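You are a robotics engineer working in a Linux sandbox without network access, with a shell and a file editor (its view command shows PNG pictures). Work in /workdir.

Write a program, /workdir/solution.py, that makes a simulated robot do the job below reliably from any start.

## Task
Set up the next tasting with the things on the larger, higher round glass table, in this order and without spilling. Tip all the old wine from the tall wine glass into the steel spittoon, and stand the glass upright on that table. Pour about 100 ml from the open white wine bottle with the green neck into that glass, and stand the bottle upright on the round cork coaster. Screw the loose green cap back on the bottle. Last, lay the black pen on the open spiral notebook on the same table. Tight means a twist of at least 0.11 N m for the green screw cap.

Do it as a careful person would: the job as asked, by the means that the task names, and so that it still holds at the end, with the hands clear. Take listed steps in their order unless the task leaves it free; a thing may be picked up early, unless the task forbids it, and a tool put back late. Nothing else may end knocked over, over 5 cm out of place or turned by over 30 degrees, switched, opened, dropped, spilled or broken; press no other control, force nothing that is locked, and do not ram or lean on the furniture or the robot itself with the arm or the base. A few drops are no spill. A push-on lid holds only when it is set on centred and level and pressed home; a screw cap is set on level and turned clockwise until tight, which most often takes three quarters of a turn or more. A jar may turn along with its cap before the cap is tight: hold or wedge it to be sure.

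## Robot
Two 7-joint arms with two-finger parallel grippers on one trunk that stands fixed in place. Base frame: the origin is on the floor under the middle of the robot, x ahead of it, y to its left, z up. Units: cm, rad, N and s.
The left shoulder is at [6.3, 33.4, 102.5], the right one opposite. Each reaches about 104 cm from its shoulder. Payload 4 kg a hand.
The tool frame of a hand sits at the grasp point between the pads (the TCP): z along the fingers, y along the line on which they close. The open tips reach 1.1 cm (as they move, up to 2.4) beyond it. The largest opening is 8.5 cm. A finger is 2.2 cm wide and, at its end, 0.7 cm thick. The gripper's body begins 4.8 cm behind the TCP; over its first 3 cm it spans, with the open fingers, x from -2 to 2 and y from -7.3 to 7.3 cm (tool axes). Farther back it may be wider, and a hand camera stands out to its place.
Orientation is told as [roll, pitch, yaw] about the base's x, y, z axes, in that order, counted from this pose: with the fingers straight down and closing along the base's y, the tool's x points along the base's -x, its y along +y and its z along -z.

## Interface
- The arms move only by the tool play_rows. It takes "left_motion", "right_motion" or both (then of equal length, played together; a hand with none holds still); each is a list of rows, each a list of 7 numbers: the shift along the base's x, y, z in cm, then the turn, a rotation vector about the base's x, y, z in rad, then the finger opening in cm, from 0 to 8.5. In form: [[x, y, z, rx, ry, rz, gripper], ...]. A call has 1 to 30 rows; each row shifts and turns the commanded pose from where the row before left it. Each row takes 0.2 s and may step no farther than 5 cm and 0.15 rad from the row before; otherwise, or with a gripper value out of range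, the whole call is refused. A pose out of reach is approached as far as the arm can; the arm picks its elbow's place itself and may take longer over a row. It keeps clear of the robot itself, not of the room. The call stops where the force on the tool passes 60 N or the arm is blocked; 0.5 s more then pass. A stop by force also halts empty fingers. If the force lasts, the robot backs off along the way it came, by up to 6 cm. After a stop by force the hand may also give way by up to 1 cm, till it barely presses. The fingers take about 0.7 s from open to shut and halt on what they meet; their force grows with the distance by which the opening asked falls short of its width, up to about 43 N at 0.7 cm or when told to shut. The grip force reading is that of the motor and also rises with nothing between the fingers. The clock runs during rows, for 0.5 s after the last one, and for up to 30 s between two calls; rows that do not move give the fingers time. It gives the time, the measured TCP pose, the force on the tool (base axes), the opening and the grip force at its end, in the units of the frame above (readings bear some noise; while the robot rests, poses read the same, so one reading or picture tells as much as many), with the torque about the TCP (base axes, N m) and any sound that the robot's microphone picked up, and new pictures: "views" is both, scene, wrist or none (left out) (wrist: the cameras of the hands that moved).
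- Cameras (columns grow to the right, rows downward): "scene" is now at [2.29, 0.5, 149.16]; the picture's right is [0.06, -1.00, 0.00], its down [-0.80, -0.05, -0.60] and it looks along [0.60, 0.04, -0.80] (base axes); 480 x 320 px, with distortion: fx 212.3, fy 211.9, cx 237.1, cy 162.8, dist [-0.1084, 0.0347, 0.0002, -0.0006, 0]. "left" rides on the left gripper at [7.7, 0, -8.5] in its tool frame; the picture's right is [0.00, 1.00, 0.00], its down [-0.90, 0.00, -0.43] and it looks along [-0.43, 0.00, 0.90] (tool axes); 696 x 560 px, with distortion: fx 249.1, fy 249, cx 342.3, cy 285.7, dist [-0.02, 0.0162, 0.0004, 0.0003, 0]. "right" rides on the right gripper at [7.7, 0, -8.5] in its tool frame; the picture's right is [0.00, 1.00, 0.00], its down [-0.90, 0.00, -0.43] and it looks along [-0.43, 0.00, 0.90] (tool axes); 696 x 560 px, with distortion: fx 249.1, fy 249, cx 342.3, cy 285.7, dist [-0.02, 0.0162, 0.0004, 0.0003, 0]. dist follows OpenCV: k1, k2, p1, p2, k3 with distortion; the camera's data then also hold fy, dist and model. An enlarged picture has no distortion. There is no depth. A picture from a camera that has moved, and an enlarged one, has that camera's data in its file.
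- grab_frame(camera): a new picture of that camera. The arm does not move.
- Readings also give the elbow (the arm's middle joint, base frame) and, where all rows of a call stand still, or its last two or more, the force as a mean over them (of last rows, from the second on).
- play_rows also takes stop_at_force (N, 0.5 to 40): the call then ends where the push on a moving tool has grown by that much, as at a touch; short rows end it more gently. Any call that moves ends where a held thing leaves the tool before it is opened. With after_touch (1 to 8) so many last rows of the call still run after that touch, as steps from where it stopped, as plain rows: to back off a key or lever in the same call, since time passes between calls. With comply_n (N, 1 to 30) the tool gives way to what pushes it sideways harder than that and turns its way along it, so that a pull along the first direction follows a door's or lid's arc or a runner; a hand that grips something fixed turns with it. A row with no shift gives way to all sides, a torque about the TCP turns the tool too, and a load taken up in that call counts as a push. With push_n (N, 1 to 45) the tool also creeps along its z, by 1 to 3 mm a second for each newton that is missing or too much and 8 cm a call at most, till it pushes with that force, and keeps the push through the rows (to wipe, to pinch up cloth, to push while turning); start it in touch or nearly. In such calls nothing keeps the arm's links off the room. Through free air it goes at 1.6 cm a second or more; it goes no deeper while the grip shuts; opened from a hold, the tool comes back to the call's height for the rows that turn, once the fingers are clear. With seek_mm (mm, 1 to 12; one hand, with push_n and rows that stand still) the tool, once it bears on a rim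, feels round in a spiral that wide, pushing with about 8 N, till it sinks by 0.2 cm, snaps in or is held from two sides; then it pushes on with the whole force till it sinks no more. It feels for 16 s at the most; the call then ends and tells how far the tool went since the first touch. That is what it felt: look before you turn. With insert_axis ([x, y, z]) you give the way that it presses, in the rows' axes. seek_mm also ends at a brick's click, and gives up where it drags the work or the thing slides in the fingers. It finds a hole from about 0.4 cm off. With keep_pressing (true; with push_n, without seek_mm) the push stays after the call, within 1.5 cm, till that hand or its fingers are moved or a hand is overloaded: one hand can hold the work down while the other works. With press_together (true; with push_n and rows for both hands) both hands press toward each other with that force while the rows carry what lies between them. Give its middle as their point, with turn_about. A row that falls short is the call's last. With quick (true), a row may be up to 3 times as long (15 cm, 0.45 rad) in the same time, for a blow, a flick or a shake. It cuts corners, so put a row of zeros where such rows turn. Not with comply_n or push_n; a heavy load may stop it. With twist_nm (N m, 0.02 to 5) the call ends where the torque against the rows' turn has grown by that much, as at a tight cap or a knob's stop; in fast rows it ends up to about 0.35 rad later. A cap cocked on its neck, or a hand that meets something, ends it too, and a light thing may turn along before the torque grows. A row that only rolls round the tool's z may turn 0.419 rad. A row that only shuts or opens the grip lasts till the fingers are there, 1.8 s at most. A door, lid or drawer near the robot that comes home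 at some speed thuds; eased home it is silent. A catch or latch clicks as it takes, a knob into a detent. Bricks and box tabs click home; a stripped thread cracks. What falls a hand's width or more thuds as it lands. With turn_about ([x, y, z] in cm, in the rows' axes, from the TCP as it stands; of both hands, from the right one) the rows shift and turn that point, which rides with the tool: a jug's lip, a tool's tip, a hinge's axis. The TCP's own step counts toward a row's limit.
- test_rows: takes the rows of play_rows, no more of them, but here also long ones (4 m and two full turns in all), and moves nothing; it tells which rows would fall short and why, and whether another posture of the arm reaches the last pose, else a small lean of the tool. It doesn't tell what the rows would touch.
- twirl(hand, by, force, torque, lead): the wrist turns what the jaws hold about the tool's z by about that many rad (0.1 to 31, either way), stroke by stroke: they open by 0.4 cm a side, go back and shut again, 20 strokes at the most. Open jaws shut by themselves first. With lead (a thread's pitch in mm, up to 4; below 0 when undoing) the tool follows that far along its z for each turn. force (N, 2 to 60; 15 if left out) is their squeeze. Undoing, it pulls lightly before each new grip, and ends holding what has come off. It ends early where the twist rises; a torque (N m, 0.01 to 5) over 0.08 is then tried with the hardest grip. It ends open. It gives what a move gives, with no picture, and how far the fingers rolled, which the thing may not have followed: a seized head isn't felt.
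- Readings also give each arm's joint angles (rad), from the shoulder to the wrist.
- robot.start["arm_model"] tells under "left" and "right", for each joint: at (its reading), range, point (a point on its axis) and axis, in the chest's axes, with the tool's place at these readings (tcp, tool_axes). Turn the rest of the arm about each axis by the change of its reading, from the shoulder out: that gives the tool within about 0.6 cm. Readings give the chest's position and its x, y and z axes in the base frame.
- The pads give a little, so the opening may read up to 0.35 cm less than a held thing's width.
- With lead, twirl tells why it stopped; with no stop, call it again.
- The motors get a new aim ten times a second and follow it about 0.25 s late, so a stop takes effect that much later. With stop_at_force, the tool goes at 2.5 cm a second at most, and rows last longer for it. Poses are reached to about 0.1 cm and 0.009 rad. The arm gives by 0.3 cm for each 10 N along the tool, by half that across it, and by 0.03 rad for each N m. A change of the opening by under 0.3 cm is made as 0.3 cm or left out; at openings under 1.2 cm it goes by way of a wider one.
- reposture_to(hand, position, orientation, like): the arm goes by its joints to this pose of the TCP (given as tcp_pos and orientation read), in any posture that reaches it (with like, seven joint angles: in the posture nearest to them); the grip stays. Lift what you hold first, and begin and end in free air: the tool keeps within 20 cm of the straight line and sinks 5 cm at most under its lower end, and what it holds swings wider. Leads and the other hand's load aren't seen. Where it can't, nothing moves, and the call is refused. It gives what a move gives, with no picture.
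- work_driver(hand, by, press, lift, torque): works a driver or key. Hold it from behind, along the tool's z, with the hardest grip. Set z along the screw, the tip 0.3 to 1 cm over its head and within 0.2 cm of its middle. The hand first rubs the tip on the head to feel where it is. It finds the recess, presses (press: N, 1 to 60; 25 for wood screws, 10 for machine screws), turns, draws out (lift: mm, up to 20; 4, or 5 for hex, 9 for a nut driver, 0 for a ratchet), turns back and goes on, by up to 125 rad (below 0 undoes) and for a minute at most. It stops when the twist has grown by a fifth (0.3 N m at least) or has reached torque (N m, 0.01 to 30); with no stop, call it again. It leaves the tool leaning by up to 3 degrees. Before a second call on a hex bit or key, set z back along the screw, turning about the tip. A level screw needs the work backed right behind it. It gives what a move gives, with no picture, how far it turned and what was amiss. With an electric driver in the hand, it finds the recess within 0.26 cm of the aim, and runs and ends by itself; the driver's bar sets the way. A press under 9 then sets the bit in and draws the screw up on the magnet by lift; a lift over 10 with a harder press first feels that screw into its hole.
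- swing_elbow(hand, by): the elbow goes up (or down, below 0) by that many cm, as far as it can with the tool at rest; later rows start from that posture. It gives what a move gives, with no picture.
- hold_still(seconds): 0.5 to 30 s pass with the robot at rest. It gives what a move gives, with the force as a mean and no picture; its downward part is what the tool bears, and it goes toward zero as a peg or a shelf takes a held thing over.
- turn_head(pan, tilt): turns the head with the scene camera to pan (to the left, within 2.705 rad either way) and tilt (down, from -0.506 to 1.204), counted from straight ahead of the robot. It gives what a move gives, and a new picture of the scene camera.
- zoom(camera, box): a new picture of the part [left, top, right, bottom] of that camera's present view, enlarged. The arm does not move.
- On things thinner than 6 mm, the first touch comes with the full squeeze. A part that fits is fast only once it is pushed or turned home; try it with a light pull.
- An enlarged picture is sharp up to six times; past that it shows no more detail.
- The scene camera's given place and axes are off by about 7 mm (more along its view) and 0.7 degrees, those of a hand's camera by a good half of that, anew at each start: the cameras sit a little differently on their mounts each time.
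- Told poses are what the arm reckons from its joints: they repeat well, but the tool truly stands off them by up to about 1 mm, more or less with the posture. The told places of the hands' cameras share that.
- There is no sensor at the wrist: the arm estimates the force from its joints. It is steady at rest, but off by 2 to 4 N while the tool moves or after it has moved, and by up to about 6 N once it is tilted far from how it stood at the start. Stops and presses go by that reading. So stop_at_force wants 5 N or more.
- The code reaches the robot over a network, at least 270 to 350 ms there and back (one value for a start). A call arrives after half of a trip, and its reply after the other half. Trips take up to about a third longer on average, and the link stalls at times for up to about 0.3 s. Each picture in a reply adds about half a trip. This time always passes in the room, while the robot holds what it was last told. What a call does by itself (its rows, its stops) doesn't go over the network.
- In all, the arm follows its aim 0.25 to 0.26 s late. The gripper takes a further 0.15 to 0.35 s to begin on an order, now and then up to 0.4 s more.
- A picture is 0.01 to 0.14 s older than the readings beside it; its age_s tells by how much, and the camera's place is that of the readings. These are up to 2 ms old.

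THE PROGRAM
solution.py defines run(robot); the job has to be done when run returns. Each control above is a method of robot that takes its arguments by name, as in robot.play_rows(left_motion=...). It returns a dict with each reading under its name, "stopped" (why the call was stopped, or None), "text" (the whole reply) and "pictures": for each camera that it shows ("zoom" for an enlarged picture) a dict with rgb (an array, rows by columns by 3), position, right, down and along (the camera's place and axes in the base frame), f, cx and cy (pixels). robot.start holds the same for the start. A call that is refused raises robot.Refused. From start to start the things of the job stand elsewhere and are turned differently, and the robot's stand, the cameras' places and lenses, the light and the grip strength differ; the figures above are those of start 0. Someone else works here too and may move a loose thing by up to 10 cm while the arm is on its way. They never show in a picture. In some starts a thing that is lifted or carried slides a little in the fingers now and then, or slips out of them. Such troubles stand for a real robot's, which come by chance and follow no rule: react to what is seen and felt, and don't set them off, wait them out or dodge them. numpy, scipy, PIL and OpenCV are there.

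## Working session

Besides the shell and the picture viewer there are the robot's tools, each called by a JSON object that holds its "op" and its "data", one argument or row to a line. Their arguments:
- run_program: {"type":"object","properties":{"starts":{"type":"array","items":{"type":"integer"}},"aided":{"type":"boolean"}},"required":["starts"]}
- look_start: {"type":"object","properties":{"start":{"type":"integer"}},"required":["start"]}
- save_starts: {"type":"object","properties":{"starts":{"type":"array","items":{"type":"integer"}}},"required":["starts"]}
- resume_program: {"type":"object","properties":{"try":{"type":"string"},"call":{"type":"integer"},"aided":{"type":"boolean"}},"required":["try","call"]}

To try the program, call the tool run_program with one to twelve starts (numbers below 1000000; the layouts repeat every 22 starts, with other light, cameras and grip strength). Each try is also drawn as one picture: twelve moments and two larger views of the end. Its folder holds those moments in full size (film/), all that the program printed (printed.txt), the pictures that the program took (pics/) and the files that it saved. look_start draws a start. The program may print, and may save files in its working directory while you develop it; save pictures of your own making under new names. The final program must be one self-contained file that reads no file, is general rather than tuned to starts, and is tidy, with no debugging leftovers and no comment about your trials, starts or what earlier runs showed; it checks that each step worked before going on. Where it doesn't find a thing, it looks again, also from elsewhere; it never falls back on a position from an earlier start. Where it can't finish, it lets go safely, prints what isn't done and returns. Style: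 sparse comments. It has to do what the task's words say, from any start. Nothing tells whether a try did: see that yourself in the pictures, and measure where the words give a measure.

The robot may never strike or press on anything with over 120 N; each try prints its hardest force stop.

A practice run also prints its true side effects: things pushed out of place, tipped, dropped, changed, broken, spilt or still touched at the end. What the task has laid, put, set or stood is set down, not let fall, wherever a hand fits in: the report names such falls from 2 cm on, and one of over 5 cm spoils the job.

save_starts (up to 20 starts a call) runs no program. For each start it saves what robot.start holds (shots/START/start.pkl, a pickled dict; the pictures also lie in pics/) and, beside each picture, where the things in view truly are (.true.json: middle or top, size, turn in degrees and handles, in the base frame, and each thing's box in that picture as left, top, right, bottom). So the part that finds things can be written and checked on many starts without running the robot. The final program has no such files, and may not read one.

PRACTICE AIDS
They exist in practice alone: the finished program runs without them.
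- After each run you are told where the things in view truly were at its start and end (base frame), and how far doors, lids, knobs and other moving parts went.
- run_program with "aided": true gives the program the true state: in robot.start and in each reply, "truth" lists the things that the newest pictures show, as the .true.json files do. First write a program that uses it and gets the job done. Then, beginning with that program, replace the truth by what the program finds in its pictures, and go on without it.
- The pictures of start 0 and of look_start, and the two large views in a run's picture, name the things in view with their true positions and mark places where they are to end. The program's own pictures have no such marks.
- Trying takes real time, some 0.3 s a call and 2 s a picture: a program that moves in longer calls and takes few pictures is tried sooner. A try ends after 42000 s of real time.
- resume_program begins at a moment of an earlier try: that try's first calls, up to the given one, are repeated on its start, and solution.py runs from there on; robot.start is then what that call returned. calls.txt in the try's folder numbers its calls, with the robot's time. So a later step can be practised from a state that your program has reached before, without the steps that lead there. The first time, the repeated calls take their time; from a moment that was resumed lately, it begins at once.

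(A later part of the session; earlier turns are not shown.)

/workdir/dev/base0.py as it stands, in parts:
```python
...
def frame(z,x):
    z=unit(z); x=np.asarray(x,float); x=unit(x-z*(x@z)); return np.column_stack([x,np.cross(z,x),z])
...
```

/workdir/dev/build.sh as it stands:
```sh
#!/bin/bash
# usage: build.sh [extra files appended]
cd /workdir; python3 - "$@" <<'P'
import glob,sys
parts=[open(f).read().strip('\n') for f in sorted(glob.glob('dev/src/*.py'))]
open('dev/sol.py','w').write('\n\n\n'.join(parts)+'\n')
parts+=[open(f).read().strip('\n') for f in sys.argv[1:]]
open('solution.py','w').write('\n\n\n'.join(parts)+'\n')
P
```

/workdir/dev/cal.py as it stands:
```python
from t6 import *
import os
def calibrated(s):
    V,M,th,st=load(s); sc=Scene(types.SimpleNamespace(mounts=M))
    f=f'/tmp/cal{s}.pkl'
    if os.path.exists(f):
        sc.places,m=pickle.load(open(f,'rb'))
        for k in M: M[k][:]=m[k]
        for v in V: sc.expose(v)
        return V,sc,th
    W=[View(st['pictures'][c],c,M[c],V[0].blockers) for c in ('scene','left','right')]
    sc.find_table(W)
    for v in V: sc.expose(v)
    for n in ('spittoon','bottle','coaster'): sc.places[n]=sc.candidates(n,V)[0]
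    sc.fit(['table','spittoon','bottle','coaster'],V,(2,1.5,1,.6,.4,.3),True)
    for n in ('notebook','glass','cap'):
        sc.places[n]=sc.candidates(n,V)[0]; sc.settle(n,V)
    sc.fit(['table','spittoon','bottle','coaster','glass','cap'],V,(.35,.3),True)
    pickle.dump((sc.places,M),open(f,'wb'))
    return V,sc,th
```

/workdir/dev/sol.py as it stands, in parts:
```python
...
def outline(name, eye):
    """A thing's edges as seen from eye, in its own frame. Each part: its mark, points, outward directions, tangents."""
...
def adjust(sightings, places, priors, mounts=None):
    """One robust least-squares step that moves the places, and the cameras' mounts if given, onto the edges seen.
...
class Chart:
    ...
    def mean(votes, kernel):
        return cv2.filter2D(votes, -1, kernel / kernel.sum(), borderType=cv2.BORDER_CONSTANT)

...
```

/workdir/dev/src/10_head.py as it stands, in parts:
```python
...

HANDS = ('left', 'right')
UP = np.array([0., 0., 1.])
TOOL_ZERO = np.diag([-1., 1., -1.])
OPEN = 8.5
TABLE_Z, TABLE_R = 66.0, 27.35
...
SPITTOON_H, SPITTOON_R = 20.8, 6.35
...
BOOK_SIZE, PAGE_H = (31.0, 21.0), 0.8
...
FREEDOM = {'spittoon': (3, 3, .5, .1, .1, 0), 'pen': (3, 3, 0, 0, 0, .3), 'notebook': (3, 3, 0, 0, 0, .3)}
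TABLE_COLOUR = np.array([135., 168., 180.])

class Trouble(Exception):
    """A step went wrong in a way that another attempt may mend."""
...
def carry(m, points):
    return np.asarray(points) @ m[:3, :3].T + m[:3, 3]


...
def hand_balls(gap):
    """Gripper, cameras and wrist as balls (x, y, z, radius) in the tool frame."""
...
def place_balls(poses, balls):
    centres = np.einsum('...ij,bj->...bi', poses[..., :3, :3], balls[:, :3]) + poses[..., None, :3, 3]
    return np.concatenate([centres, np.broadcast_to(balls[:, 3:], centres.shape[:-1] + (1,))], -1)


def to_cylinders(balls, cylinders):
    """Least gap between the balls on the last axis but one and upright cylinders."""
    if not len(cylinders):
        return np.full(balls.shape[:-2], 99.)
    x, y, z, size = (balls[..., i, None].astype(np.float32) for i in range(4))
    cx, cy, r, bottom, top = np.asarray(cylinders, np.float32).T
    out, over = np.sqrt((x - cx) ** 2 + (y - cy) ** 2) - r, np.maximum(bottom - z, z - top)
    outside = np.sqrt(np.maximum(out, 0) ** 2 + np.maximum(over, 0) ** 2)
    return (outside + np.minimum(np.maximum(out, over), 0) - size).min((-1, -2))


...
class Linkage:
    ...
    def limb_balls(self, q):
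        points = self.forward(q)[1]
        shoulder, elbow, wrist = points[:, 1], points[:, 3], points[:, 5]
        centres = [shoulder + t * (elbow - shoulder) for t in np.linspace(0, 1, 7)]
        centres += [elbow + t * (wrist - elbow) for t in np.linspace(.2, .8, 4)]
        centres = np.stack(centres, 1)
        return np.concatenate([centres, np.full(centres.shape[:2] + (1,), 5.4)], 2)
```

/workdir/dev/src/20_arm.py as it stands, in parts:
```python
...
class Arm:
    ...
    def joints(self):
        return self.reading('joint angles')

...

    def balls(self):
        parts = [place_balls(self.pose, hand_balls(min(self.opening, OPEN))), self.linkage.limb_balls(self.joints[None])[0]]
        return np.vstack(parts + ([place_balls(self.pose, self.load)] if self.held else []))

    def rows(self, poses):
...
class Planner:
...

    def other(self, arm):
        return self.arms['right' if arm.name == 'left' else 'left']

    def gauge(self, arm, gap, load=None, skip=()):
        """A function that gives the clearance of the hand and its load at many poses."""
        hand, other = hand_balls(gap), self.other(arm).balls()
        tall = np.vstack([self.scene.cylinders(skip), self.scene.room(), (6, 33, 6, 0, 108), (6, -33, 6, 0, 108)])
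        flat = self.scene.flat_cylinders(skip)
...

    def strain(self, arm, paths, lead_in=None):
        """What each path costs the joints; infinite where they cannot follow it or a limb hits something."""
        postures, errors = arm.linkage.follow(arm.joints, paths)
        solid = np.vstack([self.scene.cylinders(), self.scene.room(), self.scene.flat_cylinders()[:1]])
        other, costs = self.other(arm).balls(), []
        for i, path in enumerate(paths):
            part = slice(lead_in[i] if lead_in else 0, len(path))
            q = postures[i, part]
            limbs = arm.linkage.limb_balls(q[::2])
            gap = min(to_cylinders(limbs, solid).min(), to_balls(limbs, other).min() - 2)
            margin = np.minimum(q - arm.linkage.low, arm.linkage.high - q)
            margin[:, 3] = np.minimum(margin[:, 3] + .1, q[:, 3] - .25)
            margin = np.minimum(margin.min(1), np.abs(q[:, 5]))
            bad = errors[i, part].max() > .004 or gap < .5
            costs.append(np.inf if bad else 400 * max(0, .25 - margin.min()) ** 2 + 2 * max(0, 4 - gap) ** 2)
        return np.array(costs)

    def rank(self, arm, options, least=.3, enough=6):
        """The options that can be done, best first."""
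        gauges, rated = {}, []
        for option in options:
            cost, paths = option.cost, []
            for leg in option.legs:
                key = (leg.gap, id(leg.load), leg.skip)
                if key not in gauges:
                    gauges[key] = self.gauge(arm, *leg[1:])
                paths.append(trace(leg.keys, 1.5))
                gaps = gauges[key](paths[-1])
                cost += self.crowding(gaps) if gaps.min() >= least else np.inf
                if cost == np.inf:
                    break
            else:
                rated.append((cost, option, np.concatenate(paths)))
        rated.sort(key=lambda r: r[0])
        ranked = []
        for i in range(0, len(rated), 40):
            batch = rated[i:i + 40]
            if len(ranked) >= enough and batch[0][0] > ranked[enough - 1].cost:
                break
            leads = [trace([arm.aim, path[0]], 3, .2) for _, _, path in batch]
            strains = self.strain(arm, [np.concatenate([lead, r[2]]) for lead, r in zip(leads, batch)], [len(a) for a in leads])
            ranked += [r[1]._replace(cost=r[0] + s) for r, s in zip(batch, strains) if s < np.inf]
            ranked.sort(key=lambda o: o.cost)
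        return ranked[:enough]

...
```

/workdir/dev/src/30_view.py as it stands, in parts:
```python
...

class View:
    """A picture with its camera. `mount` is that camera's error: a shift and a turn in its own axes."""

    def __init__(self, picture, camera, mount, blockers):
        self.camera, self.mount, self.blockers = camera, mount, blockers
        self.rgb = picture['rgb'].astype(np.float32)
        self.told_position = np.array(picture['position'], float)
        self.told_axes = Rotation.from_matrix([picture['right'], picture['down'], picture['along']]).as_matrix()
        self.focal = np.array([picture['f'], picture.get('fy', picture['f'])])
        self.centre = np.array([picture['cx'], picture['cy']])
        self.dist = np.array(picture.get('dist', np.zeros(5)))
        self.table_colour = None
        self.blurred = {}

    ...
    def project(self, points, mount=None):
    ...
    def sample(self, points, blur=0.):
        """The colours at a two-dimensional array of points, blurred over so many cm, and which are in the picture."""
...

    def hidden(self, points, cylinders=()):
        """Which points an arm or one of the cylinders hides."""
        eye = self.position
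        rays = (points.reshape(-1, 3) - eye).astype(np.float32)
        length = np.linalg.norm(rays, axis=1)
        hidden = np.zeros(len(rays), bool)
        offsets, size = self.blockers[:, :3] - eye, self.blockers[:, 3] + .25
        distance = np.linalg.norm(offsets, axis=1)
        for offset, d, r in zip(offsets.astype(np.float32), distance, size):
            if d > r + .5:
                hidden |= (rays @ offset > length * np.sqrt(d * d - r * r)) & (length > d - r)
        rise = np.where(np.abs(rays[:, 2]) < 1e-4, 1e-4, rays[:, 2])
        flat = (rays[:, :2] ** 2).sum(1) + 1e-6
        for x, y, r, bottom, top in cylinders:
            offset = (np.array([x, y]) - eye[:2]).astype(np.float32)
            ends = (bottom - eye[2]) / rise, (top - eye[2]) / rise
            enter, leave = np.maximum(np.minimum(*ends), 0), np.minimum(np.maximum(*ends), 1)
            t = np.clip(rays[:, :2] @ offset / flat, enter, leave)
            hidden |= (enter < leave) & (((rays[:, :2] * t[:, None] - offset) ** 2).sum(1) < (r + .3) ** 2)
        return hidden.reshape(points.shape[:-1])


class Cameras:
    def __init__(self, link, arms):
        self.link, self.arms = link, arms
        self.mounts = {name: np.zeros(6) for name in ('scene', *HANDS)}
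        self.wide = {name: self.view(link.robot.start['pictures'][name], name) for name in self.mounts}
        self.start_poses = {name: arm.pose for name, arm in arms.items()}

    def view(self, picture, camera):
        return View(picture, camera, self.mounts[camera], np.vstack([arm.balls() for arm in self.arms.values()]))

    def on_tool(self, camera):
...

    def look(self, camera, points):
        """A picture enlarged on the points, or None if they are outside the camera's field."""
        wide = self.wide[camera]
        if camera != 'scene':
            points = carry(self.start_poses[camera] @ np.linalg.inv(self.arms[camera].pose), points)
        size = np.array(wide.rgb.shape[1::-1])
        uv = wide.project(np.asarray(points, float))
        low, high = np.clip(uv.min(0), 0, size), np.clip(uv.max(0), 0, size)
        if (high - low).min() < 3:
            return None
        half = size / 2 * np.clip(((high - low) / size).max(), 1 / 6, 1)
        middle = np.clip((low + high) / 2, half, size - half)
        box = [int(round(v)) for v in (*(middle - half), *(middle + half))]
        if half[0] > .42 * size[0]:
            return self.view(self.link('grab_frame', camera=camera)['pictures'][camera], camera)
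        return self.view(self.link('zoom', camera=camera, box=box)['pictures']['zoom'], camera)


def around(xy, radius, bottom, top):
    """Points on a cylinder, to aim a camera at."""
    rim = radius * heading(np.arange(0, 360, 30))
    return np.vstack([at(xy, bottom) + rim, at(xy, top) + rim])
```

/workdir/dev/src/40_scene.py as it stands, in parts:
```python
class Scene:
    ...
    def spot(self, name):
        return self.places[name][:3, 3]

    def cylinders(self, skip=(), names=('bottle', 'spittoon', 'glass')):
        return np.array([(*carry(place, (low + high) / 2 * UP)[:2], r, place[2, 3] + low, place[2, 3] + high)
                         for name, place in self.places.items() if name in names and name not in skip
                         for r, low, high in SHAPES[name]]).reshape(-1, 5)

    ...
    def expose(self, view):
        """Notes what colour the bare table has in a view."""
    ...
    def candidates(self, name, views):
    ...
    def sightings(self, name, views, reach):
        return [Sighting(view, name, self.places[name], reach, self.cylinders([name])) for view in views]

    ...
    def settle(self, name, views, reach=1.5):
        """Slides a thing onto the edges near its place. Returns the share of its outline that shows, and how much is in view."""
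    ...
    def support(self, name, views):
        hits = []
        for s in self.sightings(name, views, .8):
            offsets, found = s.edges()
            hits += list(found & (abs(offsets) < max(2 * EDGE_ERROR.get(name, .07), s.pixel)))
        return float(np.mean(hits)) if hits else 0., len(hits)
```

```bash
cd /workdir/dev; python3 - <<'E'
p='/workdir/dev/src/20_arm.py'
s=open(p).read()
s=s.replace('''    def balls(self):
        parts = [place_balls(self.pose, hand_balls(min(self.opening, OPEN))), self.linkage.limb_balls(self.joints[None])[0]]
        return np.vstack(parts + ([place_balls(self.pose, self.load)] if self.held else []))
''','''    def balls(self, without=None):
        parts = [place_balls(self.pose, hand_balls(min(self.opening, OPEN))), self.linkage.limb_balls(self.joints[None])[0]]
        return np.vstack(parts + ([place_balls(self.pose, self.load)] if self.held not in (None, without) else []))

    def holding(self, place):
        """The tool pose that brings the held thing to that place."""
        return place @ np.linalg.inv(self.grip)
''')
s=s.replace('''    def other(self, arm):
        return self.arms['right' if arm.name == 'left' else 'left']

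    def gauge(self, arm, gap, load=None, skip=()):
        """A function that gives the clearance of the hand and its load at many poses."""
        hand, other = hand_balls(gap), self.other(arm).balls()
''','''    def other_arm(self, arm, skip):
        return np.array([[0, 0, -99., 0]]) if 'arm' in skip else self.arms[HANDS[arm.name == 'left']].balls()

    def gauge(self, arm, gap, load=None, skip=()):
        """A function that gives the clearance of the hand and its load at many poses."""
        hand, other = hand_balls(gap), self.other_arm(arm, skip)
''')
s=s.replace("def strain(self, arm, paths, lead_in=None):","def strain(self, arm, paths, skip=(), lead_in=None):")
s=s.replace("other, costs = self.other(arm).balls(), []","other, costs = self.other_arm(arm, skip), []")
s=s.replace("""            strains = self.strain(arm, [np.concatenate([lead, r[2]]) for lead, r in zip(leads, batch)], [len(a) for a in leads])
""","""            strains = self.strain(arm, [np.concatenate([lead, r[2]]) for lead, r in zip(leads, batch)],
                                  batch[0][1].legs[0].skip, [len(lead) for lead in leads])
""")
open(p,'w').write(s)
p='/workdir/dev/src/30_view.py'
s=open(p).read()
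s=s.replace('''    def view(self, picture, camera):
        return View(picture, camera, self.mounts[camera], np.vstack([arm.balls() for arm in self.arms.values()]))
''','''    def view(self, picture, camera, subject=None):
        return View(picture, camera, self.mounts[camera], np.vstack([arm.balls(subject) for arm in self.arms.values()]))
''')
s=s.replace("def look(self, camera, points):","def look(self, camera, points, subject=None):")
s=s.replace("['pictures'][camera], camera)","['pictures'][camera], camera, subject)").replace("['pictures']['zoom'], camera)","['pictures']['zoom'], camera, subject)")
open(p,'w').write(s)
p='/workdir/dev/src/10_head.py'
s=open(p).read()
s=s.replace("TABLE_COLOUR = np","""# The share of a thing's outline that must show as edges for it to count as seen.
SUPPORT = {'spittoon': .45, 'bottle': .5, 'coaster': .5, 'notebook': .5, 'glass': .33, 'cap': .45, 'pen': .3}
TABLE_COLOUR = np""")
s=s.replace('''def to_cylinders(balls, cylinders):''','''def lowest(m, balls):
    placed = place_balls(m, balls)
    return float((placed[:, 2] - placed[:, 3]).min())


def to_cylinders(balls, cylinders):''')
open(p,'w').write(s)
E
cat >> src/40_scene.py <<'E'

    def find(self, name, views):
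        """Searches the whole table for a thing; if that fails its old place is kept."""
        old, rated = self.places.get(name), []
        for self.places[name] in self.candidates(name, views):
            share, count = self.settle(name, views)
            if share >= SUPPORT[name] and count >= 10:
                rated.append((share, self.places[name]))
        del self.places[name]
        if rated or old is not None:
            self.places[name] = max(rated[:1 if name != 'glass' else None], key=lambda r: r[0])[1] if rated else old
        return bool(rated)

    def confirm(self, name, views, unless_within=0.):
        """Whether the views show a thing at about its place, which is then made exact; None if they cannot tell."""
        old = self.places[name]
        share, count = self.settle(name, views, 1.2)
        seen = share >= SUPPORT[name] and count >= 10
        if not seen or np.linalg.norm(self.spot(name) - old[:3, 3]) < unless_within:
            self.places[name] = old
        return seen or (False if count >= 20 else None)

    def look(self, cameras, points, subject=None):
        views = (self.cameras.look(camera, points, subject) for camera in cameras)
        return [self.expose(view) for view in views if view]

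    def overview(self, cameras=CAMERAS):
        return self.look(cameras, around(self.spot('table'), TABLE_R + 2, TABLE_Z, TABLE_Z + SPITTOON_H))

    def close_up(self, name, cameras):
        """Enlarged views of a thing, from those cameras that have some of it in sight."""
        place, views = self.places[name], []
        for camera in cameras:
            points = carry(place, np.vstack([part[1] for part in outline(name, carry(np.linalg.inv(place), self.cameras.eye(camera)))]))
            if self.cameras.in_sight(camera, points, self.cylinders([name]), name).sum() >= 10:
                views += self.look([camera], np.vstack([points + 2.5 * s * e for s in (-1, 1) for e in np.eye(3)]), name)
        return views

    def watch(self, cameras=CAMERAS):
        """Looks whether anything has been moved, and finds it anew."""
        views = self.overview(cameras)
        for name in [name for name in SUPPORT if name in self.places]:
            if self.confirm(name, views, .6) is False:
                self.find(name, views)

    def inspect(self, name, cameras):
        """Takes a thing's exact place from close by."""
        views = self.close_up(name, cameras)
        if not (views and self.confirm(name, views)):
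            raise Trouble(f'the {name} is not where it was')
        return views

    def in_hand(self, arm, cameras, freedom):
        """Measures how the held thing sits in the fingers; freedom is how far it may have slid, in the base frame."""
        name = arm.held
        self.places[name] = start = arm.pose @ arm.grip
        views = self.close_up(name, cameras)
        for reach in (2, 1.5, .8, .4, .3) if views else ():
            adjust(self.sightings(name, views, reach), self.places, {name: (start, freedom)})
        share, count = self.support(name, views)
        place = self.places.pop(name)
        seen = share >= SUPPORT[name] and count >= 8
        if seen:
            arm.grip = np.linalg.inv(arm.pose) @ place
        return seen

    def blank_page(self, views):
        """Which half of the notebook, along its x, has no blue writing: the pad rather than the cover."""
        x, y = np.mgrid[-14:14:.1, -9.5:9.5:.1]
        points, ink = carry(self.places['notebook'], np.stack([x, y, 0 * x + PAGE_H], -1)), 0
        for view in views:
            colours, inside = view.sample(points)
            tint = view.tint(colours)
            blue = tint[..., 2] - tint[..., :2].mean(-1)
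            seen = inside & ~view.hidden(points, self.cylinders()) & (abs(x) > 1.5)
            if seen.any():
                ink += (np.sign(x) * np.clip(blue - np.median(blue[seen]) - .08, 0, .1))[seen].sum()
        return -1 if ink > 0 else 1
E
python3 - <<'E'
p='/workdir/dev/src/30_view.py'
s=open(p).read()
a=s.index("    def look(self, camera, points"); b=s.index("        size = np.array(wide.rgb")
s=s[:a]+'''    def motion(self, camera):
        """How a camera has moved since the start."""
        return self.arms[camera].pose @ np.linalg.inv(self.start_poses[camera]) if camera in HANDS else np.eye(4)

    def eye(self, camera):
        return carry(self.motion(camera), self.wide[camera].position)

    def in_sight(self, camera, points, cylinders, subject=None):
        wide = self.wide[camera]
        uv = wide.project(carry(np.linalg.inv(self.motion(camera)), points))
        blockers = np.vstack([arm.balls(subject) for arm in self.arms.values()])
        return ((uv > 0) & (uv < wide.rgb.shape[1::-1])).all(1) & ~hidden(self.eye(camera), points, blockers, cylinders)

    def look(self, camera, points, subject=None):
        """A picture enlarged on the points, or None if they are outside the camera's field."""
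        wide, points = self.wide[camera], carry(np.linalg.inv(self.motion(camera)), points)
'''+s[b:]
s=s.replace("uv = wide.project(np.asarray(points, float))","uv = wide.project(points)")
a=s.index("    def hidden(self, points, cylinders=()):"); b=s.index("class Cameras:")
body=s[a:b]
s=s[:a]+'''    def hidden(self, points, cylinders=()):
        return hidden(self.position, points, self.blockers, cylinders)


'''+s[b:]
body='\n'.join(l[4:] for l in body.split('\n'))
body=body.replace("def hidden(self, points, cylinders=()):","def hidden(eye, points, balls, cylinders):").replace("an arm or one of the cylinders hides","one of the balls or cylinders hides from the eye").replace("    eye = self.position\n","").replace("self.blockers","balls").replace("hidden = np.zeros","covered = np.zeros").replace("hidden |=","covered |=").replace("return hidden.","return covered.")
s=s.replace("class View:",body+"class View:")
s=s.replace("for name in ('scene', *HANDS)}","for name in CAMERAS}")
open(p,'w').write(s)
p='/workdir/dev/src/10_head.py'
s=open(p).read()
s=s.replace("HANDS = ('left', 'right')\n","HANDS = ('left', 'right')\nCAMERAS = ('scene', *HANDS)\n")
open(p,'w').write(s)
E
./build.sh; cat > t5.py <<'E'
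from cal import *
for s in STARTS:
    V,sc,th=calibrated(s)
    l=carry(np.linalg.inv(sc.places['notebook']),th['open spiral notebook']['centre'])
    print(s,l[:2].round(1),sc.blank_page(V[:5])*l[0]>0, [ (n,round(sc.support(n,V[:5])[0],2)) for n in sc.places])
E
python3 t5.py
```

```text
22 [-7.6 -0. ] True [('table', 0.67), ('spittoon', 0.8), ('bottle', 0.89), ('coaster', 0.94), ('notebook', 0.82), ('glass', 0.57), ('cap', 0.9)]
23 [-7.3 -0.1] True [('table', 0.77), ('spittoon', 0.75), ('bottle', 0.94), ('coaster', 0.96), ('notebook', 0.8), ('glass', 0.54), ('cap', 0.98)]
24 [7.5 0.1] True [('table', 0.71), ('spittoon', 0.77), ('bottle', 0.94), ('coaster', 0.9), ('notebook', 0.9), ('glass', 0.51), ('cap', 0.99)]
25 [7.2 0. ] True [('table', 0.68), ('spittoon', 0.81), ('bottle', 0.91), ('coaster', 0.86), ('notebook', 0.92), ('glass', 0.48), ('cap', 0.74)]
26 [7.6 0.1] True [('table', 0.71), ('spittoon', 0.75), ('bottle', 0.8), ('coaster', 0.94), ('notebook', 0.94), ('glass', 0.51), ('cap', 0.98)]
27 [ 7.5 -0.2] True [('table', 0.67), ('spittoon', 0.76), ('bottle', 0.96), ('coaster', 0.94), ('notebook', 0.94), ('glass', 0.46), ('cap', 0.95)]
28 [7.3 0.1] True [('table', 0.68), ('spittoon', 0.8), ('bottle', 0.91), ('coaster', 0.95), ('notebook', 0.93), ('glass', 0.47), ('cap', 0.97)]
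29 [ 7.4 -0.1] True [('table', 0.73), ('spittoon', 0.76), ('bottle', 0.97), ('coaster', 0.93), ('notebook', 0.93), ('glass', 0.46), ('cap', 0.98)]
30 [-7.4  0.1] True [('table', 0.78), ('spittoon', 0.72), ('bottle', 0.89), ('coaster', 0.97), ('notebook', 0.86), ('glass', 0.44), ('cap', 0.94)]
31 [7.4 0. ] True [('table', 0.7), ('spittoon', 0.76), ('bottle', 0.87), ('coaster', 0.96), ('notebook', 0.9), ('glass', 0.47), ('cap', 0.99)]
32 [7.3 0.1] True [('table', 0.73), ('spittoon', 0.74), ('bottle', 0.9), ('coaster', 0.97), ('notebook', 0.91), ('glass', 0.43), ('cap', 0.95)]
33 [-7.6  0.1] True [('table', 0.72), ('spittoon', 0.75), ('bottle', 0.9), ('coaster', 0.87), ('notebook', 1.0), ('glass', 0.52), ('cap', 0.91)]
34 [ 7.8 -0.1] True [('table', 0.67), ('spittoon', 0.77), ('bottle', 0.98), ('coaster', 0.84), ('notebook', 1.0), ('glass', 0.46), ('cap', 0.97)]
35 [7.8 0.2] True [('table', 0.72), ('spittoon', 0.76), ('bottle', 0.83), ('coaster', 0.96), ('notebook', 0.83), ('glass', 0.36), ('cap', 0.82)]
36 [ 7.3 -0. ] True [('table', 0.84), ('spittoon', 0.78), ('bottle', 0.93), ('coaster', 0.92), ('notebook', 0.75), ('glass', 0.54), ('cap', 0.99)]
37 [ 7.5 -0.2] True [('table', 0.7), ('spittoon', 0.82), ('bottle', 0.94), ('coaster', 0.95), ('notebook', 0.91), ('glass', 0.4), ('cap', 0.88)]
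38 [-7.5 -0. ] True [('table', 0.67), ('spittoon', 0.78), ('bottle', 0.9), ('coaster', 0.91), ('notebook', 0.99), ('glass', 0.46), ('cap', 0.88)]
39 [-7.2 -0.2] True [('table', 0.67), ('spittoon', 0.76), ('bottle', 0.86), ('coaster', 0.9), ('notebook', 0.79), ('glass', 0.42), ('cap', 0.84)]
41 [ 7.7 -0.1] True [('table', 0.58), ('spittoon', 0.75), ('bottle', 0.84), ('coaster', 0.96), ('notebook', 0.89), ('glass', 0.46), ('cap', 0.86)]
42 [-7.5  0.1] True [('table', 0.76), ('spittoon', 0.79), ('bottle', 0.9), ('coaster', 0.92), ('notebook', 0.99), ('glass', 0.58), ('cap', 0.94)]
43 [-7.4  0. ] True [('table', 0.74), ('spittoon', 0.8), ('bottle', 0.95), ('coaster', 0.96), ('notebook', 0.93), ('glass', 0.45), ('cap', 0.98)]
```

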